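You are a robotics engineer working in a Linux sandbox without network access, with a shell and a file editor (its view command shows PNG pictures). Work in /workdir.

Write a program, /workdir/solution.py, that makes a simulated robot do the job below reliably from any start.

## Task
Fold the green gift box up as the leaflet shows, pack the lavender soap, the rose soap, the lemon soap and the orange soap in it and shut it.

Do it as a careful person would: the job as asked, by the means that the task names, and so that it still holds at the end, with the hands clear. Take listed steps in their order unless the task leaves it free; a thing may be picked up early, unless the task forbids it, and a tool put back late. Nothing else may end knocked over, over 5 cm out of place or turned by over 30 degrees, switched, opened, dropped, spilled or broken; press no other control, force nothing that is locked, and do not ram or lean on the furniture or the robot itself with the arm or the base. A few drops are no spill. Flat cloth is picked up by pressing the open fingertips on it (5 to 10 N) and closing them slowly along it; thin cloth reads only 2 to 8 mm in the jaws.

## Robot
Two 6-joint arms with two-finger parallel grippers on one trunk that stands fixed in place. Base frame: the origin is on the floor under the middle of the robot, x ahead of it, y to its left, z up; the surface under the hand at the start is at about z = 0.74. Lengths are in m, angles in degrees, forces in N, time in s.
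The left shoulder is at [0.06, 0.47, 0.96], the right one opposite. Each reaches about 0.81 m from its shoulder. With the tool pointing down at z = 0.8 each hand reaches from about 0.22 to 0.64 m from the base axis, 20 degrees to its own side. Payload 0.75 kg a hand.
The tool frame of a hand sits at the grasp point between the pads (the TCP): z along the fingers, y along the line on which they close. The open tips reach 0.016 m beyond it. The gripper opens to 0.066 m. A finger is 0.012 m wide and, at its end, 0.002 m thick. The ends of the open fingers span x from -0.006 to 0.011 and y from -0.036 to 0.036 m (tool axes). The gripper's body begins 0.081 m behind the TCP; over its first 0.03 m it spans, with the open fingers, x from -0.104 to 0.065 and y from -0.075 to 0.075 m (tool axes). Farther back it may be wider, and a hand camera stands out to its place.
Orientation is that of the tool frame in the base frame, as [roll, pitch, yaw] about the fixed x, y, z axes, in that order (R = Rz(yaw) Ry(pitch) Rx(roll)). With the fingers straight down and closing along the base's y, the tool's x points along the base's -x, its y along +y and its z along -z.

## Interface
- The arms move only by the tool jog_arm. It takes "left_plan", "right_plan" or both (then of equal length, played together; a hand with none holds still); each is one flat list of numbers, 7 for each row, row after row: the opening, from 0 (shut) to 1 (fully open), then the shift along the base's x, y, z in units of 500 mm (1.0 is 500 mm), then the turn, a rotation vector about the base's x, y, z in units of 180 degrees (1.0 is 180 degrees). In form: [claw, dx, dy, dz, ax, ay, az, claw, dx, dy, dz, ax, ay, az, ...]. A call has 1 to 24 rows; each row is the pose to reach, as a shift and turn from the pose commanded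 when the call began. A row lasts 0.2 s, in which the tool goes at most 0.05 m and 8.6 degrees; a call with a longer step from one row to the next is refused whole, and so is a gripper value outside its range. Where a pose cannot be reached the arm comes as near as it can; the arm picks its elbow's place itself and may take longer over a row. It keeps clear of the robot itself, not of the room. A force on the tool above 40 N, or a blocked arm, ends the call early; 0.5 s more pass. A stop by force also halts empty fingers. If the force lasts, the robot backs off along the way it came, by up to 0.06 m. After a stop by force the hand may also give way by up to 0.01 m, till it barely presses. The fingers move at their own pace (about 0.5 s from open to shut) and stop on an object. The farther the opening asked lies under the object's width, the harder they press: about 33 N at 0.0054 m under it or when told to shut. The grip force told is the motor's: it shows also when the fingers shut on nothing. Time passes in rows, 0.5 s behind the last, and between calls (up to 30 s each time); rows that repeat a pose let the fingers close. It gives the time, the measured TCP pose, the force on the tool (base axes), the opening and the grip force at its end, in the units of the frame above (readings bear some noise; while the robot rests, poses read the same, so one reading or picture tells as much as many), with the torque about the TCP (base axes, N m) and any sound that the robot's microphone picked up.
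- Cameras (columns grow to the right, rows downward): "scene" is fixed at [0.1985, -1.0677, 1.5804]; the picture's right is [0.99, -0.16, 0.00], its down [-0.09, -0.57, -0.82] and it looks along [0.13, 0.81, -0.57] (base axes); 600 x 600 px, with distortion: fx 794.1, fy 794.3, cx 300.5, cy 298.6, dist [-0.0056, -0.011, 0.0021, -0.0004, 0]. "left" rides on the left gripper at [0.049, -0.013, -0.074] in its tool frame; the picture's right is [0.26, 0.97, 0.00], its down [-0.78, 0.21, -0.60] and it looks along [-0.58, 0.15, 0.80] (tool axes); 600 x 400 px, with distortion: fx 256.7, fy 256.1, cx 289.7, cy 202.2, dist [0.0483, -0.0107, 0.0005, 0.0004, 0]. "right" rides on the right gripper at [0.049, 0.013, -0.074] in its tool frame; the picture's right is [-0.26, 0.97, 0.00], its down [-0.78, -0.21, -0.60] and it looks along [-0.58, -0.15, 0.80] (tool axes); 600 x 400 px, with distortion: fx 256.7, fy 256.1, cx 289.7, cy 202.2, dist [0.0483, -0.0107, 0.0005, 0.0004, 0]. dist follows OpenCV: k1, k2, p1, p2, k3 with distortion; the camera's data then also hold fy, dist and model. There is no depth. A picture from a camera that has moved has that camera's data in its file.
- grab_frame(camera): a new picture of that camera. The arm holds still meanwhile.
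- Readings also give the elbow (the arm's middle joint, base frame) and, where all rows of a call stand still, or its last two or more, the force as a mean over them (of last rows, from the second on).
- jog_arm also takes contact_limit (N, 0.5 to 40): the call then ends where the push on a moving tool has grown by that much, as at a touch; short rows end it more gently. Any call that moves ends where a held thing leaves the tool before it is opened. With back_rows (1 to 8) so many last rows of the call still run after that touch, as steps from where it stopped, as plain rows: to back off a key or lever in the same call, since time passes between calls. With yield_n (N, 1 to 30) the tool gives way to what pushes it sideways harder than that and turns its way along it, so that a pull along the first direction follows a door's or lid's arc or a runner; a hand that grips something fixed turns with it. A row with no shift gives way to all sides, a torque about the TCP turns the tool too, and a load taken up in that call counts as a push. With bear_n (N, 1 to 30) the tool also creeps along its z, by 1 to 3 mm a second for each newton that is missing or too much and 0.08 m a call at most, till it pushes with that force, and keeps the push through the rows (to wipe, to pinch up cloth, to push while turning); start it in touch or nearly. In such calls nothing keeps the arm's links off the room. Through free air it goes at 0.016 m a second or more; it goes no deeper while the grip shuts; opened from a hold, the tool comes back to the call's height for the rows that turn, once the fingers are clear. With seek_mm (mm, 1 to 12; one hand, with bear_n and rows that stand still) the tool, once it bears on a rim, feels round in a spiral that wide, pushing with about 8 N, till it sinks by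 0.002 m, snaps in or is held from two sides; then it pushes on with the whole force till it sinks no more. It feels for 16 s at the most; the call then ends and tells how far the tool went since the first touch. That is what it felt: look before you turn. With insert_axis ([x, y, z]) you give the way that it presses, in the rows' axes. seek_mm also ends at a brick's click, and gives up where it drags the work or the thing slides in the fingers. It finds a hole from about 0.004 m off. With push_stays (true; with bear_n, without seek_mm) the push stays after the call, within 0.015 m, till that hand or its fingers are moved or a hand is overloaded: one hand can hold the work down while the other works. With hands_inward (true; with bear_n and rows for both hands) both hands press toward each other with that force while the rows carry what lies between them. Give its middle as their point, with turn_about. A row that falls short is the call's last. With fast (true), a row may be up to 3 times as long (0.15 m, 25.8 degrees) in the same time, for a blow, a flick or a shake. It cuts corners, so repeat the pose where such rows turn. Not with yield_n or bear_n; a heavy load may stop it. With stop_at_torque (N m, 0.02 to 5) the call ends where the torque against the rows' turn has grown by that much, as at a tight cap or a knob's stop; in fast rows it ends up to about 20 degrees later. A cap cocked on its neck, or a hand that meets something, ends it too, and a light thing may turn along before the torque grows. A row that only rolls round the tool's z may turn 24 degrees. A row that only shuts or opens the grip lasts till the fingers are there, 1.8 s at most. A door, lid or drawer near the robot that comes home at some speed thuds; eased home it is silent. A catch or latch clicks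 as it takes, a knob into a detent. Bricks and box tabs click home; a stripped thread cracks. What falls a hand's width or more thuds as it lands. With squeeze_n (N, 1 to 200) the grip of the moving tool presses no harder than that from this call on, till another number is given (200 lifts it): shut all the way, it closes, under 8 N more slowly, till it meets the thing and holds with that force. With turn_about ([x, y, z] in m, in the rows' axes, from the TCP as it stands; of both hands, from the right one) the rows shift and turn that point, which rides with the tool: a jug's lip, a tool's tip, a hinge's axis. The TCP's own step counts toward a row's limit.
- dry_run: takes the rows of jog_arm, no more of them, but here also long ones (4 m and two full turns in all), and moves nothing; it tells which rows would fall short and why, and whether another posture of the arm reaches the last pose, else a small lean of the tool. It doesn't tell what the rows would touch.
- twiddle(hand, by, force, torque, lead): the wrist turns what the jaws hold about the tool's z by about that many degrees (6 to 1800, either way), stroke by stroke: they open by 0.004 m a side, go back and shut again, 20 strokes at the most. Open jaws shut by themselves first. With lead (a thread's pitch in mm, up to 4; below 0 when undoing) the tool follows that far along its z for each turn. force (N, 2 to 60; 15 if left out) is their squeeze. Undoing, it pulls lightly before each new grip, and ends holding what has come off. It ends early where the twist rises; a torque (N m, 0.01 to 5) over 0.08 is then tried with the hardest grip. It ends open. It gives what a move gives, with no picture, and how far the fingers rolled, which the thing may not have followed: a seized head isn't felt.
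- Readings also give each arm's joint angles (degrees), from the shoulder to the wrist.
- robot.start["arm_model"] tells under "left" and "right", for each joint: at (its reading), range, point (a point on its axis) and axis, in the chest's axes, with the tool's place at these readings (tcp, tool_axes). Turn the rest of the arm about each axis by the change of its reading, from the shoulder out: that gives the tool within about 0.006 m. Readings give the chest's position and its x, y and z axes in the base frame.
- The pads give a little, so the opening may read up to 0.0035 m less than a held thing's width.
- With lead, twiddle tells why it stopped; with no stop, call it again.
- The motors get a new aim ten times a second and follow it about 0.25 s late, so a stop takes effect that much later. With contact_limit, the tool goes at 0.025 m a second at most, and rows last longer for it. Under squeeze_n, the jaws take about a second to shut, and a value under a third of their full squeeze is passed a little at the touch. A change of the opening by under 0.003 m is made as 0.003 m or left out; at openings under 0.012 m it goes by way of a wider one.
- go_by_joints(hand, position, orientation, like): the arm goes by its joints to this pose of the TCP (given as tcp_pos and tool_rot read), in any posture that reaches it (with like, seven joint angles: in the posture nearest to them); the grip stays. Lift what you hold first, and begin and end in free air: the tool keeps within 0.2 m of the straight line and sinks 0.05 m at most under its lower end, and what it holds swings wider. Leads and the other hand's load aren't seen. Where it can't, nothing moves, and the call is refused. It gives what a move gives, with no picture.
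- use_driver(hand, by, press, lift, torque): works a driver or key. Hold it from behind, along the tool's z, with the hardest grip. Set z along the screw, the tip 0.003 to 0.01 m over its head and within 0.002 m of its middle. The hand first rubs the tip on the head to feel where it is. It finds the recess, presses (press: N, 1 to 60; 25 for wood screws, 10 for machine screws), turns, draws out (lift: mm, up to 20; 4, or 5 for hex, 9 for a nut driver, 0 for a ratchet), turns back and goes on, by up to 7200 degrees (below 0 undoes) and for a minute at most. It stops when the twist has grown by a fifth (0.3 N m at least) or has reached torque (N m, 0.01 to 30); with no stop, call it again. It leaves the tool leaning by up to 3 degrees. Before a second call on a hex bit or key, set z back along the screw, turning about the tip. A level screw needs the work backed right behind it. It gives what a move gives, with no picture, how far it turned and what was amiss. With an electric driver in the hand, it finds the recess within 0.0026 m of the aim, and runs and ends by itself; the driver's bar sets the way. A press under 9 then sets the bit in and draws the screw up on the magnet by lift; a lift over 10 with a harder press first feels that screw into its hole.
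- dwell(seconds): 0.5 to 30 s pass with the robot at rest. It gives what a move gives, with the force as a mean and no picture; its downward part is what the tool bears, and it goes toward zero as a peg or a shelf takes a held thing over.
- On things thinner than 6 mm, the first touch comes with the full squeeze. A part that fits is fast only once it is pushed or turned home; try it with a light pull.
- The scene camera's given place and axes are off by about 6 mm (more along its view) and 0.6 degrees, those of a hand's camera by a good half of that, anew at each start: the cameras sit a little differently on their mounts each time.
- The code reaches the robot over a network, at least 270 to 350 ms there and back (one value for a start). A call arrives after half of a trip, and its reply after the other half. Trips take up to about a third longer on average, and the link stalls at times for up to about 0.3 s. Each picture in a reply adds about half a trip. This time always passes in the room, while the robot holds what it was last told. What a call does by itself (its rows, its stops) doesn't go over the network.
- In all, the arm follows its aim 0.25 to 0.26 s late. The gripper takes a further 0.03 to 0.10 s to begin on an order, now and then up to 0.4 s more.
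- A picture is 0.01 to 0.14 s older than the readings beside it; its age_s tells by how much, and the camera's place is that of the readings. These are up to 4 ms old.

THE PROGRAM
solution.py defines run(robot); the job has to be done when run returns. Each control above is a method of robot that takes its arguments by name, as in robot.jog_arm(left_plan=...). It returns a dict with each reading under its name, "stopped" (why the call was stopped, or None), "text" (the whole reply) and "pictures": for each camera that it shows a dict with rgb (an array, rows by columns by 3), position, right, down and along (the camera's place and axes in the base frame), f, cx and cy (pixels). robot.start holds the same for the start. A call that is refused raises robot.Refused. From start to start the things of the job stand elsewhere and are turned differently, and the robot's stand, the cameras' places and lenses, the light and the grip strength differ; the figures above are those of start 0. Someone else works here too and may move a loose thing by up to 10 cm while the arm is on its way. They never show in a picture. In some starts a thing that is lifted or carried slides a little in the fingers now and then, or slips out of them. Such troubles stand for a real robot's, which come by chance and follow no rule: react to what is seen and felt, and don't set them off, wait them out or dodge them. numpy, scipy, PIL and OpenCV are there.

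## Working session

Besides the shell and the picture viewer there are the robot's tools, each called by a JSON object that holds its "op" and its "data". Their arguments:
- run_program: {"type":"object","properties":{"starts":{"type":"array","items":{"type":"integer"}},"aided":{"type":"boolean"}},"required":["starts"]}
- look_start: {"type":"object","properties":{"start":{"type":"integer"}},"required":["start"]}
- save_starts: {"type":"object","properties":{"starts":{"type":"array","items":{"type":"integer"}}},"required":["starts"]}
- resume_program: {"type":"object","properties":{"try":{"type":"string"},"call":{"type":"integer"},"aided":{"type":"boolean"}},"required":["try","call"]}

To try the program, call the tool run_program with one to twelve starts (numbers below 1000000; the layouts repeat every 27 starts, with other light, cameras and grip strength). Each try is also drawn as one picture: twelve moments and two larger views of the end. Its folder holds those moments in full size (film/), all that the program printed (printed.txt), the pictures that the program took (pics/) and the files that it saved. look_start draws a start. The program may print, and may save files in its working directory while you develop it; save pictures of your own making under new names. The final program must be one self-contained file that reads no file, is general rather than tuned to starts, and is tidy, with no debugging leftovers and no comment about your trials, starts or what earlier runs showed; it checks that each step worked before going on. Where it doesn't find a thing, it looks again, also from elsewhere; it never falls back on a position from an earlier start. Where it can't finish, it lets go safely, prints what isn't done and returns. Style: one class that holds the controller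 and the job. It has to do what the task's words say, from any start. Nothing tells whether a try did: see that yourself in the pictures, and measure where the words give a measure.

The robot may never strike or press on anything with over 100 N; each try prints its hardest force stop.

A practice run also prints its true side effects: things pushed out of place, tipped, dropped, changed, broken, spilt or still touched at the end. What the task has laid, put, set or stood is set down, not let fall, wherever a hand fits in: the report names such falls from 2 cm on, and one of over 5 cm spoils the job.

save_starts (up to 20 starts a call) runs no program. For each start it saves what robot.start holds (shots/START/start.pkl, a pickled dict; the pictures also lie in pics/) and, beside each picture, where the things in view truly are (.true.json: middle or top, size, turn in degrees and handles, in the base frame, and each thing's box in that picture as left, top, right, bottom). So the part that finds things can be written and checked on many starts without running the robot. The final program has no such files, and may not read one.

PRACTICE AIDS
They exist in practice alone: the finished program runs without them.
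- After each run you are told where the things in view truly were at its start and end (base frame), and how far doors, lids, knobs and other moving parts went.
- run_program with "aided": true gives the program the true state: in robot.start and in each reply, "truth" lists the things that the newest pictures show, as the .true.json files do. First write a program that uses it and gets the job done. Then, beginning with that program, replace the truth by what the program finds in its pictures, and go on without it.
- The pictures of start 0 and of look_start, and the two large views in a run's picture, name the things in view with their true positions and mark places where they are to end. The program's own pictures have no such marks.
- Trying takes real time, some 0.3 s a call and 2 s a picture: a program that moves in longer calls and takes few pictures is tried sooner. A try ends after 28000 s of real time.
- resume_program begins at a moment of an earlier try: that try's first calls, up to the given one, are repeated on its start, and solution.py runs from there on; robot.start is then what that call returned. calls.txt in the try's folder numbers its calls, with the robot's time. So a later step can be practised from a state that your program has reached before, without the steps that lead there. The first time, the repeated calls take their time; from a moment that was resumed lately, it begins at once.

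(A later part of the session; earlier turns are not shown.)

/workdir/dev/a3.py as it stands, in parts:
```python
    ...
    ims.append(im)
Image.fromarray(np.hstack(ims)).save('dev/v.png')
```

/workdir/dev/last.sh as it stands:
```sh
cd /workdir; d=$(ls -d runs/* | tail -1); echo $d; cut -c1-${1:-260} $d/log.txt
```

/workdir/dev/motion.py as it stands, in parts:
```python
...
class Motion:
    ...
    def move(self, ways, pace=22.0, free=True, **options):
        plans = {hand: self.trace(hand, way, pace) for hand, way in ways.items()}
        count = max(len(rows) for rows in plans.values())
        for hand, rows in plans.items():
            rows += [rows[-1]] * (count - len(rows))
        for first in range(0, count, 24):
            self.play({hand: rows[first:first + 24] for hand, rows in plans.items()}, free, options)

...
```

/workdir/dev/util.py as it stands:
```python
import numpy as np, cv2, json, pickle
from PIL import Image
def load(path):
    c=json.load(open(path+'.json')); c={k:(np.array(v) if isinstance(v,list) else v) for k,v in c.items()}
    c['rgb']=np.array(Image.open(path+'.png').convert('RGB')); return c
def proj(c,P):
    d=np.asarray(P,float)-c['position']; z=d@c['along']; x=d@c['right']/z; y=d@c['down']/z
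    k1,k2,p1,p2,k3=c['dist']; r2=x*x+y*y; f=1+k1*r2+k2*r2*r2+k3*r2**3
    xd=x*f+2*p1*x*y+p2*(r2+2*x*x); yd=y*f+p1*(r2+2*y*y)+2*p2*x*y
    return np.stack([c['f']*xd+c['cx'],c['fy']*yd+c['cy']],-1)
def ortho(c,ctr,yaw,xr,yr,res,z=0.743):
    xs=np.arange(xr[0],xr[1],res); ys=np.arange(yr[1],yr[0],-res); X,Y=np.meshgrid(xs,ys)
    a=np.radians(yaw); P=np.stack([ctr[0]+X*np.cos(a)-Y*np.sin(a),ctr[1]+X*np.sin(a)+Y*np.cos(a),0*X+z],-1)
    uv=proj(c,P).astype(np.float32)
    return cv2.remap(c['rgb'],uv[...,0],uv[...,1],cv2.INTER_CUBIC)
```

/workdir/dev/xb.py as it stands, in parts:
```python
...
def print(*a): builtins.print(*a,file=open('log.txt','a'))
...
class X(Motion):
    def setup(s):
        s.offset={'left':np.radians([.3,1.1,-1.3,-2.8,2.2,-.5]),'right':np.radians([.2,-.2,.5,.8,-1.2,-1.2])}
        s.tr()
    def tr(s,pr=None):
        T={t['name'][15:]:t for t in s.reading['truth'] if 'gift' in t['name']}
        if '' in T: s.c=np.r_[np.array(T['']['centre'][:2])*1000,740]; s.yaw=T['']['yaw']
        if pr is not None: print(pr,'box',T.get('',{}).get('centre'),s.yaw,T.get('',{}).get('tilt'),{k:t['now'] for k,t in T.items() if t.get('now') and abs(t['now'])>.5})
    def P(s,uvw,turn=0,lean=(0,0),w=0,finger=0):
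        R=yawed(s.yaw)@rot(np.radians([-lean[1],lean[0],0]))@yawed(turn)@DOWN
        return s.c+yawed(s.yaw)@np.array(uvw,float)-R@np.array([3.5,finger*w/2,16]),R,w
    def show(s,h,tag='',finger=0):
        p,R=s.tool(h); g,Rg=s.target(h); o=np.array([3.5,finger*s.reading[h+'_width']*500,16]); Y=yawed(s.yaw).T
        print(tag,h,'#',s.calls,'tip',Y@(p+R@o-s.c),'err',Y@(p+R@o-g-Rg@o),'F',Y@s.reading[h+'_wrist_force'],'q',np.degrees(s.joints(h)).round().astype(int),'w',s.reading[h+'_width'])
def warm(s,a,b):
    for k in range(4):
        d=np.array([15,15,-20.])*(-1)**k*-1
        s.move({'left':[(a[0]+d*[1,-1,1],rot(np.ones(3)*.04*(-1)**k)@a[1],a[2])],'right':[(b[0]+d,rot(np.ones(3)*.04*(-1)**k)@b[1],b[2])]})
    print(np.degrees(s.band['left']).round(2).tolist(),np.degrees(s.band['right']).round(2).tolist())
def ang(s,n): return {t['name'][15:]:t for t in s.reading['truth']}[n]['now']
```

```bash
/workdir/dev/last.sh 150 | tail -n +33
```

```text
    box [0.325, 0.003, 0.741] -27.0 0 {'right side': 32.6}
(92, 22) right # 26 tip [114.7 -13.   28.2] err [22.7 -3.   6.2] F [14.6 12.9 -1.3] q [ 44  58  49  17  81 -24] w 0.066
    box [0.324, 0.003, 0.741] -26.0 0 {'right side': 41.6}
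135 box [0.324, 0.004, 0.741] -26.0 0 {'right side': 92.7}
back box [0.324, 0.004, 0.741] -27.0 0 {'right side': 47.2}
135 box [0.324, 0.004, 0.741] -27.0 0 {'right side': 99.3}
30s box [0.322, 0.004, 0.741] -27.0 0 {'right side': 100.6}
back box [0.322, 0.004, 0.741] -27.0 0 {'right side': 58.8}
165 right # 31 tip [70.5 -8.7 19.4] err [13.   1.3 10.1] F [5.6 1.8 9.5] q [ 52  53  60   9  69 -16] w 0.066
   box [0.322, 0.004, 0.741] -27.0 0 {'right side': 116.3}
back box [0.322, 0.004, 0.741] -27.0 0 {'right side': 62.9}
180 right # 33 tip [66.4 -7.4 14.6] err [ 9.9  2.6 13.1] F [ 5.   1.6 13.9] q [ 53  53  60   9  69 -16] w 0.066
   box [0.322, 0.004, 0.741] -27.0 0 {'right side': 134.3}
back box [0.322, 0.004, 0.741] -27.0 0 {'right side': 70.3, 'right back ear': -1.2, 'right front ear': -1.2}
195 right # 35 tip [66.5 -7.1 14.1] err [ 9.   2.9 20.4] F [ 2.7 -8.  18.2] q [ 53  53  61   9  68 -16] w 0.066
   box [0.322, 0.004, 0.741] -27.0 0 {'right side': 136.3, 'right back ear': -3.3, 'right front ear': -3.3}
back box [0.322, 0.004, 0.741] -27.0 0 {'right side': 75.0, 'right back ear': -1.2, 'right front ear': -1.2}
215 right # 37 tip [71.2 -4.   9.3] err [10.6  6.  22.8] F [ 1.2 -9.7 18.9] q [ 52  54  60   9  68 -17] w 0.066
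   box [0.322, 0.004, 0.741] -27.0 0 {'right side': 135.6, 'right back ear': -3.6, 'right front ear': -3.6}
back box [0.321, 0.004, 0.741] -27.0 0 {'right side': 77.3, 'right back ear': -1.3, 'right front ear': -1.2}
(90, 33) right # 40 tip [ 86.9 -11.4  31.8] err [-3.1 -1.4 -1.2] F [ -5.5 -13.2   1. ] q [ 50  54  56   9  75 -19] w 0.066
   box [0.321, 0.004, 0.741] -27.0 0 {'right side': 61.8, 'right back ear': -1.2, 'right front ear': -1.2}
back box [0.321, 0.004, 0.741] -27.0 0 {'right side': 61.5, 'right back ear': -1.2, 'right front ear': -1.2}
(110, 25) right # 42 tip [105.6  -9.7  24.1] err [-4.2  0.3 -1. ] F [ -7.2 -13.3   2. ] q [ 48  56  53   9  76 -20] w 0.0656
   box [0.321, 0.004, 0.741] -27.0 0 {'right side': 32.4, 'right back ear': -1.2, 'right front ear': -1.2}
back box [0.321, 0.004, 0.741] -27.0 0 {'right side': 57.4, 'right back ear': -1.2, 'right front ear': -1.2}
(120, 10) right # 44 tip [116.8 -10.4  11.2] err [-3.  -0.4  1.2] F [ -7.2 -12.9   2.6] q [ 47  58  52   9  75 -22] w 0.0656
   box [0.321, 0.004, 0.741] -27.0 0 {'right side': 8.9, 'right back ear': -0.6}
back box [0.321, 0.004, 0.741] -27.0 0 {'right side': 33.8}
(122, -5) right # 46 tip [112.   -6.5   3.9] err [-9.2  3.5  8.7] F [-10.9 -16.5  12.7] q [ 48  59  51  10  74 -21] w 0.0644
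   box [0.321, 0.004, 0.741] -27.0 0 {}
back box [0.321, 0.004, 0.741] -27.0 0 {'right side': 24.6}
```

```bash
cd /workdir
cat > dev/mont.py <<'EOF'
import sys; sys.path.insert(0,'dev')
from util import *
import glob
T=[]
for s in range(27):
    c=load(glob.glob(f'shots/{s}/pics/*scene.png')[0][:-4])
    im=ortho(c,(0,0),0,(0.05,0.85),(-0.5,0.65),0.004,0.74).copy()
    im=np.clip(im*(140/np.percentile(im[im>0],70)),0,255).astype(np.uint8)
    for x in (0.2,0.4,0.5,0.6): cv2.line(im,(int((x-.05)/.004),0),(int((x-.05)/.004),400),(255,0,0) if x!=.5 else (0,0,255),1)
    cv2.line(im,(0,int(.65/.004)),(400,int(.65/.004)),(255,0,0),1)
    cv2.putText(im,str(s),(2,14),0,.5,(255,255,0),1); T.append(im)
Image.fromarray(np.vstack([np.hstack(T[i:i+9]) for i in (0,9,18)])).save('dev/v.png')
EOF
python3 dev/mont.py
```

```text
(no output)
```

View /workdir/dev/v.png

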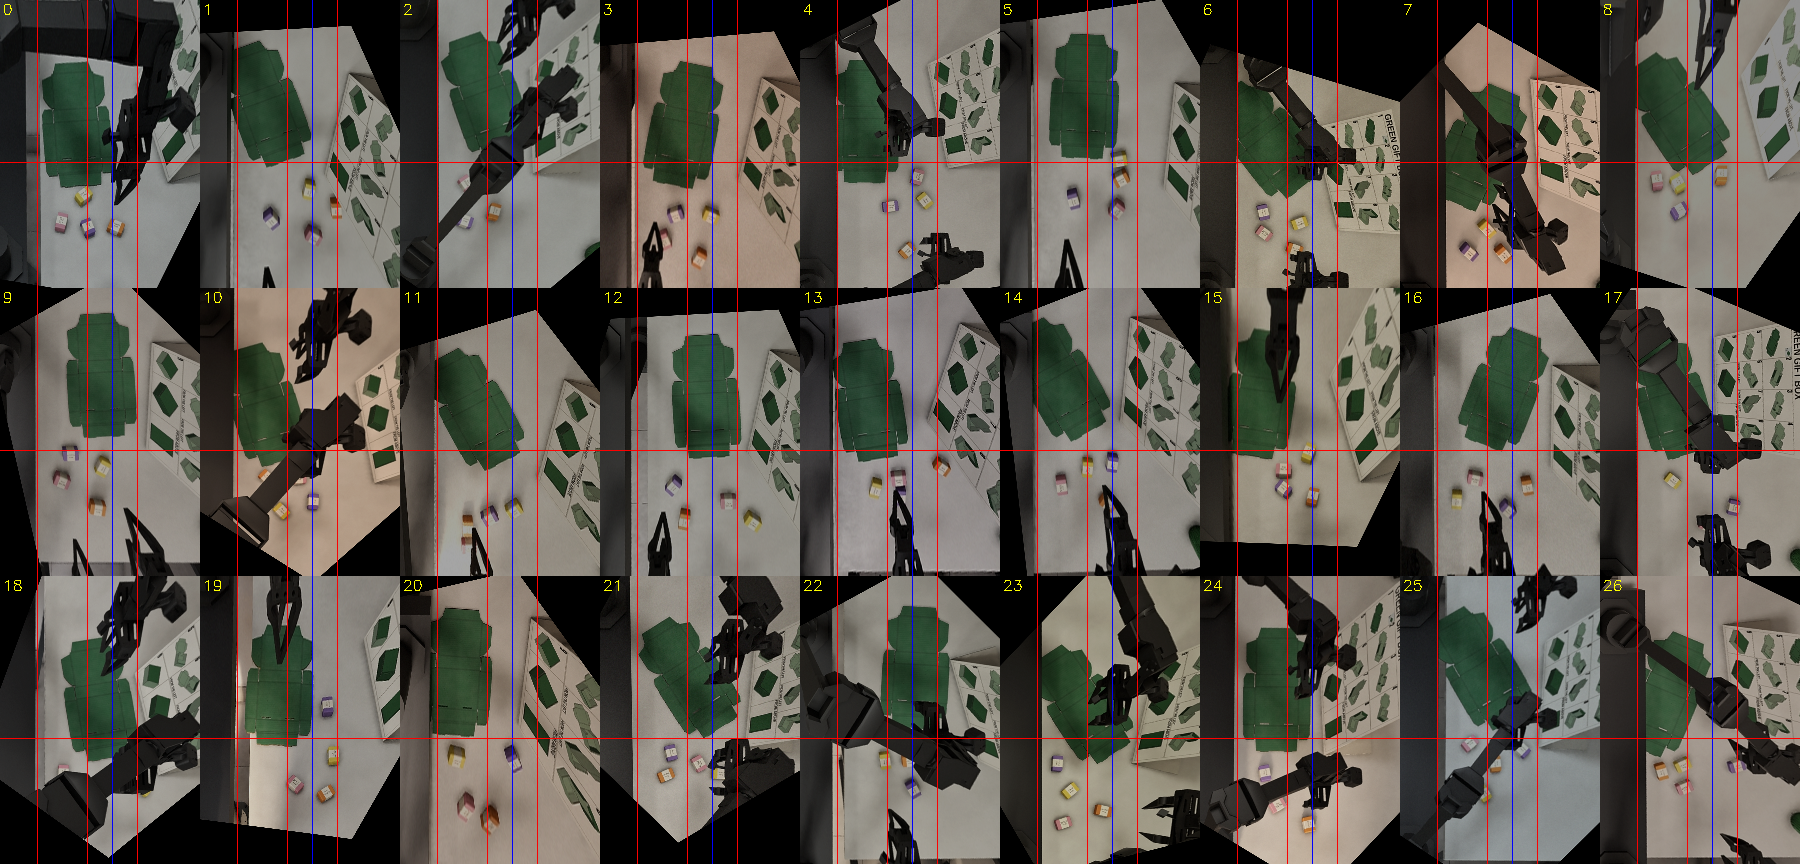

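```bash
cd /workdir; cat > dev/x.py <<'EOF'
def run(robot):
    s=X(robot); s.setup()
    h='right'
    R=lambda z,r,w,c=None:s.P((76,-20,z),90,(-r,0),w,1)[:2]+(c or w,)
    warm(s,s.P((-150,150,200),0,(0,0),66),R(100,0,66))
    for z in (40,14,6):
        s.move({h:[R(z,-2.6,66)]})
    s.show(h,'',1);s.show(h,'',-1)
    s.move({h:[R(-7,-2.6,66)]},free=False); s.show(h,'in',1);s.show(h,'out',-1); s.tr('held')
    s.tr=lambda t,c=s.c,y=s.yaw,f=s.tr:(f(t),setattr(s,'c',c),setattr(s,'yaw',y))
    s.move({h:[R(-7,-2.6,59,50)]*3},free=False,squeeze_n=8); s.show(h,'sq',1); s.tr('  ')
    for r in (5,15,25,35,45):
        s.move({h:[R(-7,r,59-r*.08,45)]},free=False); s.show(h,r,1); s.tr('  ')
    for w in (55,45):
        s.move({h:[R(-7,30,66)]},free=False); s.tr('open')
        s.move({h:[R(-7,3,66)]},free=False); s.show(h,'back',1)
        s.move({h:[R(-7,3,w,w-12)]*3},free=False); s.show(h,'sq',1); s.tr('  ')
        s.move({h:[R(-7,25,w-3,w-15)]},free=False); s.show(h,25,1); s.tr('  ')
        s.move({h:[R(-7,45,w-6,w-20)]},free=False); s.show(h,45,1); s.tr('  ')
    s.move({h:[R(-7,45,w,w-3) for w in (30,20,10,6)]},free=False,squeeze_n=20); s.show(h,'end',1); s.tr('  ')
    for n in (1,2,4):
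        for k in range(n): s.reading=robot.dwell(seconds=30)
        s.tr('held')
        s.move({h:[R(-7,45,w) for w in (20,30,40,50,66)]},free=False); s.move({h:[R(-7,20,66)]},free=False); s.tr('open')
        s.move({h:[R(-7,45,66)]+[R(-7,45,w,w-3) for w in (50,40,30,20,10,6)]},free=False); s.tr('again')
EOF
cat dev/motion.py dev/xb.py dev/x.py > solution.py
```

```text
(no output)
```

{"op": "run_program", "data": {"starts": [7], "aided": true}}

```text
start 7: the program ran to its end; ended at 278 s after 41 calls; force stops 0; side effects: wr gift right side is still touched; picture: runs/014_start7/film.png
truly, at the start (base frame, m): green gift box middle [0.328, 0.01, 0.741], turned -23.0 degrees; lavender soap middle [0.302, -0.336, 0.749], turned -40.0 degrees; green gift box inside top [0.329, 0.012, 0.743], turned -23.0 degrees; rose soap middle [0.541, -0.19, 0.749], turned -144.0 degrees; lemon soap middle [0.372, -0.245, 0.749], turned -47.0 degrees; orange soap middle [0.435, -0.343, 0.749], turned -50.0 degrees; green gift box left side middle [0.227, 0.054, 0.741], turned to 0.0 degrees (shut 90.0, open 0.0); green gift box front wall middle [0.288, -0.082, 0.741], turned to -0.0 degrees (shut 90.0, open 0.0); green gift box wall top middle [0.278, -0.108, 0.741], turned to -0.0 degrees (shut 90.0, open 0.0); green gift box back wall middle [0.368, 0.103, 0.741], turned to -0.0 degrees (shut 90.0, open 0.0); green gift box inner wall middle [0.267, -0.132, 0.741], turned to 0.0 degrees (shut 90.0, open 0.0); green gift box right side middle [0.43, -0.034, 0.741], turned to 0.0 degrees (shut 90.0, open 0.0); green gift box left back ear middle [0.267, 0.146, 0.741], turned to 0.0 degrees (shut 90.0, open 0.0); green gift box right front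 ear middle [0.389, -0.128, 0.741], turned to -0.0 degrees (shut 90.0, open 0.0); green gift box right back ear middle [0.47, 0.058, 0.741], turned to 0.0 degrees (shut 90.0, open 0.0); green gift box lid middle [0.406, 0.19, 0.741], turned to 0.0 degrees (shut 90.0, open 0.0)
truly, at the end (base frame, m): green gift box middle [0.322, 0.02, 0.742], turned -21.0 degrees; lavender soap middle [0.302, -0.336, 0.749], turned -40.0 degrees; green gift box inside top [0.323, 0.021, 0.743], turned -21.0 degrees; rose soap middle [0.541, -0.19, 0.749], turned -144.0 degrees; lemon soap middle [0.372, -0.245, 0.749], turned -47.0 degrees; orange soap middle [0.435, -0.343, 0.749], turned -50.0 degrees; green gift box right side middle [0.425, -0.021, 0.741], turned to -0.0 degrees (shut 90.0, open 0.0); green gift box right front ear middle [0.388, -0.116, 0.742], turned to 0.1 degrees (shut 90.0, open 0.0); green gift box front wall middle [0.285, -0.074, 0.742], turned to 0.0 degrees (shut 90.0, open 0.0); green gift box right back ear middle [0.462, 0.072, 0.742], turned to 0.2 degrees (shut 90.0, open 0.0); green gift box wall top middle [0.275, -0.1, 0.742], turned to -0.0 degrees (shut 90.0, open 0.0); green gift box back wall middle [0.359, 0.113, 0.742], turned to 0.0 degrees (shut 90.0, open 0.0); green gift box inner wall middle [0.266, -0.125, 0.742], turned to -0.0 degrees (shut 90.0, open 0.0); green gift box left back ear middle [0.256, 0.153, 0.742], turned to 0.1 degrees (shut 90.0, open 0.0); green gift box left lid wing middle [0.302, 0.242, 0.742], turned to 0.0 degrees (shut 90.0, open 0.0); green gift box left side middle [0.219, 0.06, 0.742], turned to 0.0 degrees (shut 90.0, open 0.0)
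truly, parts that move: green gift box left side turns from 90 (shut) to 0 (open) degrees: 0 at the start, 0 to 0 on the way, 0 at the end; green gift box front wall turns from 90 (shut) to 0 (open) degrees: -0 at the start, -0 to 0.2 on the way, 0 at the end; green gift box wall top turns from 90 (shut) to 0 (open) degrees: -0 at the start, -0 to -0 on the way, -0 at the end; green gift box back wall turns from 90 (shut) to 0 (open) degrees: -0 at the start, -0.1 to -0 on the way, 0 at the end; green gift box inner wall turns from 90 (shut) to 0 (open) degrees: 0 at the start, 0 to 0 on the way, -0 at the end; green gift box right side turns from 90 (shut) to 0 (open) degrees: 0 at the start, 0 to 9.2 on the way, -0 at the end; green gift box left back ear turns from 90 (shut) to 0 (open) degrees: 0 at the start, 0 to 0.1 on the way, 0.1 at the end; green gift box right front ear turns from 90 (shut) to 0 (open) degrees: -0 at the start, -0 to 0.1 on the way, 0.1 at the end
```

```bash
/workdir/dev/last.sh 150
```

```text
runs/014_start7
[0.05, 1.03, 0.34, 0.23, 0.31, 0.06] [0.17, 1.4, 0.91, 0.08, 0.53, 0.19]
 right # 7 tip [ 76.  -22.7   6.3] err [-0.  -2.7  0.3] F [-4.1 -8.9  2.6] q [ 48  56  57   2  69 -18] w 0.066
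 right # 7 tip [141.9 -22.9   3.2] err [-0.  -2.9  0.1] F [-4.1 -8.9  2.6] q [ 48  56  57   2  69 -18] w 0.066
in right # 8 tip [ 77.7 -20.    3.6] err [ 1.4 -0.  10.6] F [ -7.2 -21.3  17.3] q [ 48  56  57   2  68 -18] w 0.0654
out right # 8 tip [143.  -21.2   0.8] err [ 1.4 -1.2 10.8] F [ -7.2 -21.3  17.3] q [ 48  56  57   2  68 -18] w 0.0654
held box [0.329, 0.011, 0.742] -23.0 0 {}
sq right # 9 tip [ 79.7 -18.6   3.4] err [ 2.8  1.4 10.4] F [ -3.9 -14.6  12.3] q [ 48  57  56   2  68 -19] w 0.0572
   box [0.331, 0.012, 0.741] -23.0 0 {}
5 right # 10 tip [ 79.6 -18.4   3.9] err [ 2.7  1.6 10.8] F [ 5.1 13.9  2.7] q [ 51  54  60  -6  64 -12] w 0.0568
   box [0.332, 0.012, 0.741] -23.0 0 {'right side': 9.2}
15 right # 11 tip [ 81.9 -19.    3.7] err [-0.   1.   9.1] F [ 0.8  2.6 -0.8] q [ 55  53  65 -18  61  -2] w 0.0456
   box [0.333, 0.011, 0.742] -23.0 0 {}
25 right # 12 tip [ 83.2 -19.1   4. ] err [1.6 0.9 8.4] F [-0.2  4.7 13.5] q [ 59  53  67 -30  61   8] w 0.0448
   box [0.333, 0.011, 0.741] -22.0 0 {}
35 right # 13 tip [ 83.9 -19.1   4.7] err [3.2 0.9 8.3] F [ 1.   4.9 10. ] q [ 63  53  68 -42  63  18] w 0.0446
   box [0.333, 0.011, 0.741] -22.0 0 {}
45 right # 14 tip [ 83.  -17.6   5.6] err [3.3 2.4 8.8] F [  0.1 -12.2  11.2] q [ 66  56  67 -52  67  26] w 0.0448
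   box [0.333, 0.012, 0.742] -23.0 0 {}
open box [0.333, 0.016, 0.741] -23.0 0 {}
back right # 16 tip [ 80.  -14.1   3.8] err [ 3.8  5.9 10.8] F [-2.1 -8.7  9.4] q [ 50  55  58  -4  65 -14] w 0.0656
sq right # 17 tip [ 80.7 -15.5   4.1] err [-0.2  4.5 10.9] F [ 3.8 15.4 16.2] q [ 51  55  59  -4  65 -13] w 0.0452
   box [0.332, 0.015, 0.741] -23.0 0 {}
25 right # 18 tip [ 82.2 -19.3   4.6] err [0.4 0.7 8.9] F [ 0.3  9.2 -0.5] q [ 60  52  67 -30  61   8] w 0.039
   box [0.332, 0.012, 0.741] -23.0 0 {}
45 right # 19 tip [ 84.5 -18.3   5.1] err [3.5 1.7 7.2] F [  0.4 -12.5  10.9] q [ 67  56  67 -52  67  26] w 0.035
   box [0.333, 0.012, 0.741] -23.0 0 {}
open box [0.332, 0.016, 0.741] -23.0 0 {}
back right # 21 tip [ 80.3 -14.7   3.4] err [ 3.9  5.3 10.4] F [-0.7 -4.3  9.6] q [ 50  55  58  -4  65 -14] w 0.0652
sq right # 22 tip [ 79.1 -17.4   3.8] err [ 1.2  2.6 10.7] F [ 1.7  4.4 17.4] q [ 51  54  60  -4  64 -13] w 0.0412
   box [0.329, 0.015, 0.741] -23.0 0 {}
25 right # 23 tip [ 80.4 -18.4   4.1] err [-1.5  1.6  8.4] F [0.9 6.7 2.2] q [ 60  53  67 -30  60   9] w 0.0288
   box [0.33, 0.014, 0.741] -23.0 0 {}
45 right # 24 tip [ 83.5 -17.7   5.2] err [2.5 2.3 7.1] F [ -1.5 -13.1  10. ] q [ 67  57  67 -52  68  27] w 0.0248
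   box [0.331, 0.013, 0.741] -23.0 0 {}
end right # 25 tip [ 88.2 -18.1   6.2] err [10.2  1.9 11.2] F [  4.1 -13.6  12.1] q [ 68  58  66 -53  68  28] w 0.0004
   box [0.332, 0.013, 0.741] -23.0 0 {}
held box [0.331, 0.015, 0.741] -23.0 0 {}
open box [0.323, 0.019, 0.741] -21.0 0 {}
again box [0.325, 0.016, 0.742] -21.0 0 {}
held box [0.325, 0.018, 0.742] -21.0 0 {}
open box [0.321, 0.022, 0.742] -22.0 0 {}
again box [0.325, 0.017, 0.742] -21.0 0 {}
held box [0.325, 0.018, 0.742] -21.0 0 {}
open box [0.321, 0.022, 0.742] -22.0 0 {}
again box [0.322, 0.02, 0.742] -21.0 0 {}
```

```bash
cd /workdir; cat > dev/x.py <<'EOF'
def run(robot):
    s=X(robot); s.setup()
    h='right'
    R=lambda z,r,w,c=None:s.P((73,-20,z),90,(-r,0),w,1)[:2]+(c or w,)
    warm(s,s.P((-150,150,200),0,(0,0),66),R(100,0,66))
    for sq,r0,z0 in ((8,-2.6,-12),(8,-7,-12),(14,-2.6,-14),(20,-2.6,-18),(30,-2.6,-24)):
        s.tr()
        for z in (30,12,6):
            s.move({h:[R(z,r0,66)]})
        s.move({h:[R(z0,r0,66)]},free=False); s.show(h,'in',1); s.tr('held')
        s.move({h:[R(z0,r0,59,45)]*3},free=False,squeeze_n=sq); s.show(h,'sq',1); s.tr('  ')
        o=[]
        for r in list(range(0,22,3))+[27,35,45]:
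            s.move({h:[R(z0,r,59-r*.08,45)]},free=False); w=s.reading[h+'_width']*1000; o.append((r,ang(s,'right side'),round(w,1),round(s.reading[h+'_gripper_force'])))
            if w<49: break
        print(sq,r0,o)
        s.move({h:[R(z0,r,66)]},free=False); s.move({h:[R(30,r0,66)]}); s.tr('set')
        if ang(s,'right side')>6: break
EOF
cat dev/motion.py dev/xb.py dev/x.py > solution.py
```

```text
(no output)
```

{"op": "run_program", "data": {"starts": [7], "aided": true}}

```text
start 7: the program ran to its end; ended at 32 s after 21 calls; force stops 0; side effects: none; picture: runs/015_start7/film.png
truly, at the start (base frame, m): green gift box middle [0.328, 0.01, 0.741], turned -23.0 degrees; lavender soap middle [0.302, -0.336, 0.749], turned -40.0 degrees; green gift box inside top [0.329, 0.012, 0.743], turned -23.0 degrees; rose soap middle [0.541, -0.19, 0.749], turned -144.0 degrees; lemon soap middle [0.372, -0.245, 0.749], turned -47.0 degrees; orange soap middle [0.435, -0.343, 0.749], turned -50.0 degrees; green gift box left side middle [0.227, 0.054, 0.741], turned to 0.0 degrees (shut 90.0, open 0.0); green gift box front wall middle [0.288, -0.082, 0.741], turned to -0.0 degrees (shut 90.0, open 0.0); green gift box wall top middle [0.278, -0.108, 0.741], turned to -0.0 degrees (shut 90.0, open 0.0); green gift box back wall middle [0.368, 0.103, 0.741], turned to -0.0 degrees (shut 90.0, open 0.0); green gift box inner wall middle [0.267, -0.132, 0.741], turned to 0.0 degrees (shut 90.0, open 0.0); green gift box right side middle [0.43, -0.034, 0.741], turned to 0.0 degrees (shut 90.0, open 0.0); green gift box left back ear middle [0.267, 0.146, 0.741], turned to 0.0 degrees (shut 90.0, open 0.0); green gift box right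 front ear middle [0.389, -0.128, 0.741], turned to -0.0 degrees (shut 90.0, open 0.0); green gift box right back ear middle [0.47, 0.058, 0.741], turned to 0.0 degrees (shut 90.0, open 0.0); green gift box lid middle [0.406, 0.19, 0.741], turned to 0.0 degrees (shut 90.0, open 0.0)
truly, at the end (base frame, m): green gift box middle [0.332, 0.018, 0.742], turned -22.0 degrees; lavender soap middle [0.302, -0.336, 0.749], turned -40.0 degrees; green gift box inside top [0.332, 0.02, 0.743], turned -22.0 degrees; rose soap middle [0.541, -0.19, 0.749], turned -144.0 degrees; lemon soap middle [0.372, -0.245, 0.749], turned -47.0 degrees; orange soap middle [0.435, -0.343, 0.749], turned -50.0 degrees; green gift box right side middle [0.434, -0.023, 0.747], turned to 13.3 degrees (shut 90.0, open 0.0); green gift box right front ear middle [0.395, -0.118, 0.747], turned to 0.0 degrees (shut 90.0, open 0.0); green gift box right back ear middle [0.471, 0.07, 0.747], turned to 0.0 degrees (shut 90.0, open 0.0); green gift box front wall middle [0.294, -0.075, 0.742], turned to 0.0 degrees (shut 90.0, open 0.0); green gift box wall top middle [0.284, -0.1, 0.742], turned to -0.0 degrees (shut 90.0, open 0.0); green gift box back wall middle [0.37, 0.112, 0.742], turned to -0.0 degrees (shut 90.0, open 0.0); green gift box inner wall middle [0.273, -0.125, 0.742], turned to -0.0 degrees (shut 90.0, open 0.0); green gift box left back ear middle [0.267, 0.153, 0.742], turned to 0.0 degrees (shut 90.0, open 0.0); green gift box left lid wing middle [0.314, 0.241, 0.742], turned to 0.0 degrees (shut 90.0, open 0.0); green gift box right lid wing middle [0.5, 0.165, 0.742], turned to 0.0 degrees (shut 90.0, open 0.0)
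truly, parts that move: green gift box left side turns from 90 (shut) to 0 (open) degrees: 0 at the start, 0 to 0 on the way, 0 at the end; green gift box front wall turns from 90 (shut) to 0 (open) degrees: -0 at the start, -0 to -0 on the way, 0 at the end; green gift box wall top turns from 90 (shut) to 0 (open) degrees: -0 at the start, -0 to -0 on the way, -0 at the end; green gift box back wall turns from 90 (shut) to 0 (open) degrees: -0 at the start, -0 to -0 on the way, -0 at the end; green gift box inner wall turns from 90 (shut) to 0 (open) degrees: 0 at the start, 0 to 0 on the way, -0 at the end; green gift box right side turns from 90 (shut) to 0 (open) degrees: 0 at the start, 0 to 36.6 on the way, 13.3 at the end; green gift box left back ear turns from 90 (shut) to 0 (open) degrees: 0 at the start, 0 to 0 on the way, 0 at the end; green gift box right front ear turns from 90 (shut) to 0 (open) degrees: -0 at the start, -0 to -0 on the way, 0 at the end
```

```bash
/workdir/dev/last.sh 300
```

```text
runs/015_start7
[0.08, 1.03, 0.37, 0.21, 0.34, 0.14] [0.19, 1.35, 0.88, 0.07, 0.5, 0.29]
in right # 8 tip [ 74.5 -18.5   3.7] err [ 1.1  1.5 15.7] F [ -6.7 -20.2  20. ] q [ 48  56  57   2  68 -17] w 0.0652
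held box [0.329, 0.011, 0.741] -23.0 0 {}
sq right # 9 tip [ 76.8 -15.    3.4] err [ 4.3  5.  15.4] F [ -3.1 -17.1  16.4] q [ 48  57  56   2  68 -18] w 0.06
   box [0.332, 0.014, 0.741] -22.0 0 {}
8 -2.6 [(0, 3.0, 58.4, 6), (3, 6.5, 58.2, 5), (6, 10.6, 58.0, 8), (9, 14.0, 57.8, 7), (12, 18.1, 57.4, 6), (15, 21.8, 57.2, 5), (18, 25.8, 56.8, 8), (21, 29.1, 56.2, 6), (27, 36.6, 55.6, 4), (35, 13.3, 45.6, 0)]
set box [0.332, 0.018, 0.742] -22.0 0 {'right side': 13.3}
```

```bash
cd /workdir; cat > dev/x.py <<'EOF'
def run(robot):
    s=X(robot); s.setup()
    h='right'
    R=lambda z,r,w,c=None:s.P((73,-20,z),90,(-r,0),w,1)[:2]+(c or w,)
    warm(s,s.P((-150,150,200),0,(0,0),66),R(100,0,66))
    for z in (30,12,6):
        s.move({h:[R(z,-2.6,66)]})
    z=-13
    s.move({h:[R(z,-2.6,66)]},free=False); s.show(h,'in',1); s.tr('held')
    s.tr=lambda t,c=s.c,y=s.yaw,f=s.tr:(f(t),setattr(s,'c',c),setattr(s,'yaw',y))
    s.move({h:[R(z,-2.6,60,45)]*3},free=False,squeeze_n=12); s.show(h,'sq',1); s.tr('  ')
    s.move({h:[R(z,25,58,45)]},free=False,pace=12); s.show(h,25,1); s.tr('  ')
    for w in (58,48):
        s.move({h:[R(z,25,66)]},free=False); s.tr('open')
        s.move({h:[R(z,0,66)]},free=False); s.show(h,'back',1)
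        s.move({h:[R(z,0,w,w-12)]*3},free=False); s.show(h,'sq',1); s.tr('  ')
        s.move({h:[R(z,20,w-6,w-20)]},free=False); s.show(h,20,1); s.tr('  ')
        s.move({h:[R(z,40,w-12,w-26)]},free=False); s.show(h,40,1); s.tr('  ')
    z=-8
    for w in (30,20,10,6):
        s.move({h:[R(z,45,w,w-3)]},free=False,squeeze_n=20); s.show(h,w,1); s.tr('  ')
    if ang(s,'right side')<100: return
    for n in (1,2,6):
        for k in range(n): s.reading=robot.dwell(seconds=30)
        s.tr('held')
        s.move({h:[R(z,45,w) for w in (20,30,40,50,66)]},free=False); s.move({h:[R(z,20,66)]},free=False); s.tr('open')
        s.move({h:[R(z,45,66)]+[R(z,45,w,w-3) for w in (50,40,30,20,10,6)]},free=False); s.tr('again')
EOF
cat dev/motion.py dev/xb.py dev/x.py > solution.py
```

```text
(no output)
```

{"op": "run_program", "data": {"starts": [7], "aided": true}}

```text
start 7: the program ran to its end; ended at 41 s after 24 calls; force stops 0; side effects: wr gift is still touched; picture: runs/016_start7/film.png
truly, at the start (base frame, m): green gift box middle [0.328, 0.01, 0.741], turned -23.0 degrees; lavender soap middle [0.302, -0.336, 0.749], turned -40.0 degrees; green gift box inside top [0.329, 0.012, 0.743], turned -23.0 degrees; rose soap middle [0.541, -0.19, 0.749], turned -144.0 degrees; lemon soap middle [0.372, -0.245, 0.749], turned -47.0 degrees; orange soap middle [0.435, -0.343, 0.749], turned -50.0 degrees; green gift box left side middle [0.227, 0.054, 0.741], turned to 0.0 degrees (shut 90.0, open 0.0); green gift box front wall middle [0.288, -0.082, 0.741], turned to -0.0 degrees (shut 90.0, open 0.0); green gift box wall top middle [0.278, -0.108, 0.741], turned to -0.0 degrees (shut 90.0, open 0.0); green gift box back wall middle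 [0.368, 0.103, 0.741], turned to -0.0 degrees (shut 90.0, open 0.0); green gift box inner wall middle [0.267, -0.132, 0.741], turned to 0.0 degrees (shut 90.0, open 0.0); green gift box right side middle [0.43, -0.034, 0.741], turned to 0.0 degrees (shut 90.0, open 0.0); green gift box left back ear middle [0.267, 0.146, 0.741], turned to 0.0 degrees (shut 90.0, open 0.0); green gift box right front ear middle [0.389, -0.128, 0.741], turned to -0.0 degrees (shut 90.0, open 0.0); green gift box right back ear middle [0.47, 0.058, 0.741], turned to 0.0 degrees (shut 90.0, open 0.0); green gift box lid middle [0.406, 0.19, 0.741], turned to 0.0 degrees (shut 90.0, open 0.0)
truly, at the end (base frame, m): green gift box middle [0.335, 0.018, 0.741], turned -23.0 degrees; lavender soap middle [0.302, -0.336, 0.749], turned -40.0 degrees; green gift box inside top [0.335, 0.02, 0.743], turned -23.0 degrees; rose soap middle [0.541, -0.19, 0.749], turned -144.0 degrees; lemon soap middle [0.372, -0.245, 0.749], turned -47.0 degrees; orange soap middle [0.435, -0.343, 0.749], turned -50.0 degrees; green gift box right side middle [0.437, -0.025, 0.742], turned to 0.1 degrees (shut 90.0, open 0.0); green gift box right front ear middle [0.397, -0.119, 0.742], turned to 0.0 degrees (shut 90.0, open 0.0); green gift box front wall middle [0.296, -0.075, 0.742], turned to 0.0 degrees (shut 90.0, open 0.0); green gift box wall top middle [0.285, -0.1, 0.742], turned to -0.0 degrees (shut 90.0, open 0.0); green gift box right back ear middle [0.475, 0.068, 0.742], turned to 0.0 degrees (shut 90.0, open 0.0); green gift box back wall middle [0.374, 0.111, 0.741], turned to -0.0 degrees (shut 90.0, open 0.0); green gift box inner wall middle [0.275, -0.125, 0.742], turned to -0.0 degrees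 (shut 90.0, open 0.0); green gift box left side middle [0.233, 0.061, 0.742], turned to 0.0 degrees (shut 90.0, open 0.0); green gift box left back ear middle [0.271, 0.153, 0.742], turned to 0.0 degrees (shut 90.0, open 0.0); green gift box left lid wing middle [0.319, 0.241, 0.742], turned to 0.0 degrees (shut 90.0, open 0.0)
truly, parts that move: green gift box left side turns from 90 (shut) to 0 (open) degrees: 0 at the start, 0 to 0 on the way, 0 at the end; green gift box front wall turns from 90 (shut) to 0 (open) degrees: -0 at the start, -0 to -0 on the way, 0 at the end; green gift box wall top turns from 90 (shut) to 0 (open) degrees: -0 at the start, -0 to -0 on the way, -0 at the end; green gift box back wall turns from 90 (shut) to 0 (open) degrees: -0 at the start, -0 to -0 on the way, -0 at the end; green gift box inner wall turns from 90 (shut) to 0 (open) degrees: 0 at the start, 0 to 0 on the way, -0 at the end; green gift box right side turns from 90 (shut) to 0 (open) degrees: 0 at the start, 0 to 0.5 on the way, 0.1 at the end; green gift box left back ear turns from 90 (shut) to 0 (open) degrees: 0 at the start, 0 to 0 on the way, 0 at the end; green gift box right front ear turns from 90 (shut) to 0 (open) degrees: -0 at the start, -0 to -0 on the way, 0 at the end
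```

```bash
/workdir/dev/last.sh 130
```

```text
runs/016_start7
[0.05, 1.03, 0.34, 0.23, 0.31, 0.06] [0.2, 1.37, 0.93, 0.07, 0.53, 0.29]
in right # 8 tip [ 74.9 -19.8   3.2] err [ 1.3  0.2 16.2] F [ -8.8 -23.5  24.5] q [ 48  56  57   2  68 -17] w 0.0648
held box [0.329, 0.011, 0.741] -23.0 0 {}
sq right # 9 tip [ 76.7 -13.5   3.3] err [ 3.7  6.5 16.3] F [-0.9 -7.7 18.7] q [ 49  57  56   2  67 -19] w 0.06
   box [0.333, 0.016, 0.741] -22.0 0 {}
25 right # 10 tip [ 80.4 -16.8   5.1] err [ 1.2  3.2 15.3] F [0.8 3.7 0.9] q [ 59  52  67 -30  61   8] w 0.0444
   box [0.333, 0.016, 0.742] -23.0 0 {}
open box [0.333, 0.019, 0.741] -23.0 0 {}
back right # 12 tip [ 78.4 -13.1   4. ] err [ 5.2  6.9 17. ] F [ -3.7 -12.7  16.9] q [ 49  56  56  -1  66 -17] w 0.0656
sq right # 13 tip [ 78.7 -13.2   4. ] err [ 0.3  6.8 17. ] F [ 0.6  2.7 24.5] q [ 50  56  58   0  66 -16] w 0.0472
   box [0.333, 0.02, 0.741] -23.0 0 {}
20 right # 14 tip [ 79.4 -13.4   4.2] err [-0.3  6.6 14.7] F [ 0.6 12.6  4.5] q [ 58  53  66 -24  60   4] w 0.0378
   box [0.334, 0.019, 0.741] -23.0 0 {}
40 right # 15 tip [ 80.3 -13.9   5.2] err [ 2.5  6.1 14.2] F [ 0.7 -1.3 13.6] q [ 66  55  68 -48  64  23] w 0.0336
   box [0.334, 0.019, 0.741] -23.0 0 {}
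open box [0.334, 0.02, 0.741] -23.0 0 {}
back right # 17 tip [ 78.7 -11.4   4.1] err [ 5.6  8.6 17.1] F [ -3.  -11.4  14.4] q [ 49  57  56  -1  66 -17] w 0.0658
sq right # 18 tip [ 80.1 -11.8   3.5] err [ 0.9  8.2 16.5] F [ 0.8  1.9 23.7] q [ 50  55  58   0  65 -15] w 0.0356
   box [0.334, 0.02, 0.741] -23.0 0 {}
20 right # 19 tip [ 80.  -12.8   4.6] err [ 0.4  7.2 15.2] F [ 1.5 14.7  5.2] q [ 58  52  66 -24  59   4] w 0.028
   box [0.334, 0.019, 0.741] -23.0 0 {}
40 right # 20 tip [ 81.9 -14.2   5. ] err [ 3.3  5.8 13.2] F [ 0.6 -3.4 12.5] q [ 66  56  67 -48  65  24] w 0.0212
   box [0.335, 0.018, 0.741] -23.0 0 {}
30 right # 21 tip [ 81.7 -13.4   6.2] err [ 7.2  6.6 12.7] F [ 2.2 -8.3 11.5] q [ 67  57  66 -53  68  28] w 0.0258
   box [0.335, 0.018, 0.741] -23.0 0 {}
20 right # 22 tip [ 82.6 -14.4   5.3] err [ 8.6  5.6 12.4] F [ 2.2 -5.  10.1] q [ 68  58  66 -53  68  28] w 0.0172
   box [0.335, 0.018, 0.741] -23.0 0 {}
10 right # 23 tip [ 83.1 -15.3   5.4] err [10.1  4.7 13.4] F [ 3.2 -6.2 14.6] q [ 68  58  66 -53  68  28] w 0.01
   box [0.335, 0.018, 0.741] -23.0 0 {}
6 right # 24 tip [ 82.9 -15.3   5.8] err [ 8.4  4.7 12.3] F [ 2.8 -6.2 10.5] q [ 68  59  66 -53  68  29] w 0.0018
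   box [0.335, 0.018, 0.741] -23.0 0 {}
```

```bash
cd /workdir; cat > dev/x.py <<'EOF'
def run(robot):
    s=X(robot); s.setup()
    h='right'
    R=lambda z,r,w,c=None:s.P((74+du,-20,z),90,(-r-dr,dp),w,1)[:2]+(c or w,)
    du=dr=dp=0
    warm(s,s.P((-150,150,200),0,(0,0),66),R(100,0,66))
    rng=np.random.default_rng(1)
    for k in range(24):
        s.tr()
        du,dr,dp=rng.uniform(-1,1,3)*[3,2,3]
        mode=k%3
        r0=-3.5
        for z in (20,6):
            s.move({h:[R(z,r0,66)]})
        z=(-4,-8,-12)[mode]
        s.move({h:[R(z,r0,66)]},free=False)
        s.move({h:[R(z,r0,59,53)]*4},free=False,squeeze_n=25); w1=s.reading[h+'_width']*1000; g=s.reading[h+'_gripper_force']; a1=ang(s,'right side')
        z=-12
        s.move({h:[R(z,r0,w1,45)]*2+[R(z,7,w1-1,45)]},free=False,squeeze_n=12,pace=9)
        print(mode,np.array([du,dr,dp]),'w',round(w1,1),g,a1,'->',ang(s,'right side'),s.reading[h+'_width'],s.reading[h+'_gripper_force'])
        s.move({h:[R(z,0,66)]},free=False); s.move({h:[R(20,r0,66)]})
EOF
cat dev/motion.py dev/xb.py dev/x.py > solution.py
```

```text
(no output)
```

{"op": "run_program", "data": {"starts": [7], "aided": true}}

```text
start 7: the program crashed; ended at 136 s after 95 calls; force stops 2, the hardest at 40 N; side effects: none; picture: runs/017_start7/film.png
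truly, at the start (base frame, m): green gift box middle [0.328, 0.01, 0.741], turned -23.0 degrees; lavender soap middle [0.302, -0.336, 0.749], turned -40.0 degrees; green gift box inside top [0.329, 0.012, 0.743], turned -23.0 degrees; rose soap middle [0.541, -0.19, 0.749], turned -144.0 degrees; lemon soap middle [0.372, -0.245, 0.749], turned -47.0 degrees; orange soap middle [0.435, -0.343, 0.749], turned -50.0 degrees; green gift box left side middle [0.227, 0.054, 0.741], turned to 0.0 degrees (shut 90.0, open 0.0); green gift box front wall middle [0.288, -0.082, 0.741], turned to -0.0 degrees (shut 90.0, open 0.0); green gift box wall top middle [0.278, -0.108, 0.741], turned to -0.0 degrees (shut 90.0, open 0.0); green gift box back wall middle [0.368, 0.103, 0.741], turned to -0.0 degrees (shut 90.0, open 0.0); green gift box inner wall middle [0.267, -0.132, 0.741], turned to 0.0 degrees (shut 90.0, open 0.0); green gift box right side middle [0.43, -0.034, 0.741], turned to 0.0 degrees (shut 90.0, open 0.0); green gift box left back ear middle [0.267, 0.146, 0.741], turned to 0.0 degrees (shut 90.0, open 0.0); green gift box right front ear middle [0.389, -0.128, 0.741], turned to -0.0 degrees (shut 90.0, open 0.0); green gift box right back ear middle [0.47, 0.058, 0.741], turned to 0.0 degrees (shut 90.0, open 0.0); green gift box lid middle [0.406, 0.19, 0.741], turned to 0.0 degrees (shut 90.0, open 0.0)
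truly, at the end (base frame, m): green gift box middle [0.237, 0.143, 0.742], turned -29.0 degrees; lavender soap middle [0.302, -0.336, 0.749], turned -40.0 degrees; green gift box inside top [0.238, 0.144, 0.743], turned -29.0 degrees; rose soap middle [0.541, -0.19, 0.749], turned -144.0 degrees; lemon soap middle [0.372, -0.245, 0.749], turned -47.0 degrees; orange soap middle [0.435, -0.343, 0.749], turned -50.0 degrees; green gift box right side middle [0.334, 0.089, 0.742], turned to 0.0 degrees (shut 90.0, open 0.0); green gift box right front ear middle [0.285, 0.0, 0.742], turned to 0.1 degrees (shut 90.0, open 0.0); green gift box right back ear middle [0.382, 0.177, 0.742], turned to 0.2 degrees (shut 90.0, open 0.0); green gift box front wall middle [0.189, 0.054, 0.742], turned to 0.0 degrees (shut 90.0, open 0.0); green gift box wall top middle [0.175, 0.03, 0.742], turned to -0.0 degrees (shut 90.0, open 0.0); green gift box back wall middle [0.285, 0.231, 0.742], turned to 0.0 degrees (shut 90.0, open 0.0); green gift box inner wall middle [0.162, 0.007, 0.742], turned to -0.0 degrees (shut 90.0, open 0.0); green gift box left back ear middle [0.188, 0.283, 0.742], turned to 0.0 degrees (shut 90.0, open 0.0); green gift box left side middle [0.14, 0.196, 0.742], turned to 0.0 degrees (shut 90.0, open 0.0); green gift box right lid wing middle [0.421, 0.269, 0.742], turned to 0.0 degrees (shut 90.0, open 0.0)
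truly, parts that move: green gift box left side turns from 90 (shut) to 0 (open) degrees: 0 at the start, 0 to 0 on the way, 0 at the end; green gift box front wall turns from 90 (shut) to 0 (open) degrees: -0 at the start, -0 to 0.1 on the way, 0 at the end; green gift box wall top turns from 90 (shut) to 0 (open) degrees: -0 at the start, -0 to -0 on the way, -0 at the end; green gift box back wall turns from 90 (shut) to 0 (open) degrees: -0 at the start, -0 to -0 on the way, 0 at the end; green gift box inner wall turns from 90 (shut) to 0 (open) degrees: 0 at the start, 0 to 0 on the way, -0 at the end; green gift box right side turns from 90 (shut) to 0 (open) degrees: 0 at the start, 0 to 1.2 on the way, 0 at the end; green gift box left back ear turns from 90 (shut) to 0 (open) degrees: 0 at the start, 0 to 0 on the way, 0 at the end; green gift box right front ear turns from 90 (shut) to 0 (open) degrees: -0 at the start, -0 to 0.1 on the way, 0.1 at the end
Traceback (most recent call last):
  File "solution.py", line 183, in run
    s.move({h:[R(z,r0,66)]})
    ~~~~~~^^^^^^^^^^^^^^^^^^
  File "solution.py", line 108, in move
    plans = {hand: self.trace(hand, way, pace) for hand, way in ways.items()}
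                   ~~~~~~~~~~^^^^^^^^^^^^^^^^^
  File "solution.py", line 102, in trace
    raise RuntimeError(f"the {hand} hand does not reach {to.round()}")
RuntimeError: the right hand does not reach [321.  78. 774.]
```

```bash
/workdir/dev/last.sh 130
```

```text
runs/017_start7
[0.05, 1.03, 0.34, 0.23, 0.27, 0.06] [0.17, 1.35, 0.9, 0.06, 0.48, 0.2]
0 [ 0.1  1.8 -2.1] w 54.0 2.7 -0.0 -> 1.2 0.0448 0.1
1 [ 2.7 -0.8 -0.5] w 52.8 0.9 1.2 -> 0.0 0.0442 0.0
2 [ 2.  -0.4  0.3] w 53.0 0.0 0.0 -> -0.0 0.0444 0.1
0 [-2.8  1.   0.2] w 55.6 7.6 0.8 -> 0.7 0.045 0.0
1 [-1.   1.2 -1.2] w 56.0 7.1 0.9 -> 0.6 0.0448 0.0
2 [-0.3 -1.5 -0.6] w 52.8 0.0 0.6 -> 0.0 0.0448 0.1
0 [-1.8 -1.   1.5] w 53.2 0.0 0.0 -> 0.1 0.0458 0.1
1 [-1.3 -0.1  2.9] w 52.8 0.1 0.1 -> 0.2 0.0452 0.0
STOP ['time_s: 89.7', "right joints allow a turn about the tool's z of: [170.0, -170.0]", 'stops so far: 1, the hardest at 40 N', 
2 [2.8 0.9 0.2] w 52.8 0.2 -0.0 -> 0.2 0.0452 0.0
0 [-1.3 -1.4  2.8] w 53.2 1.0 0.2 -> 1.0 0.0446 0.0
1 [ 0.1 -1.5  0.7] w 53.6 1.2 1.0 -> 0.2 0.0446 0.1
STOP ['time_s: 119.2', "right joints allow a turn about the tool's z of: [170.0, -170.0]", 'stops so far: 2, the hardest at 40 N',
2 [1.7 0.5 2.5] w 53.2 0.6 0.1 -> -0.0 0.0448 0.0
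0 [-2.8  0.1 -0.2] w 53.2 0.5 -0.0 -> -0.0 0.0442 0.1
```

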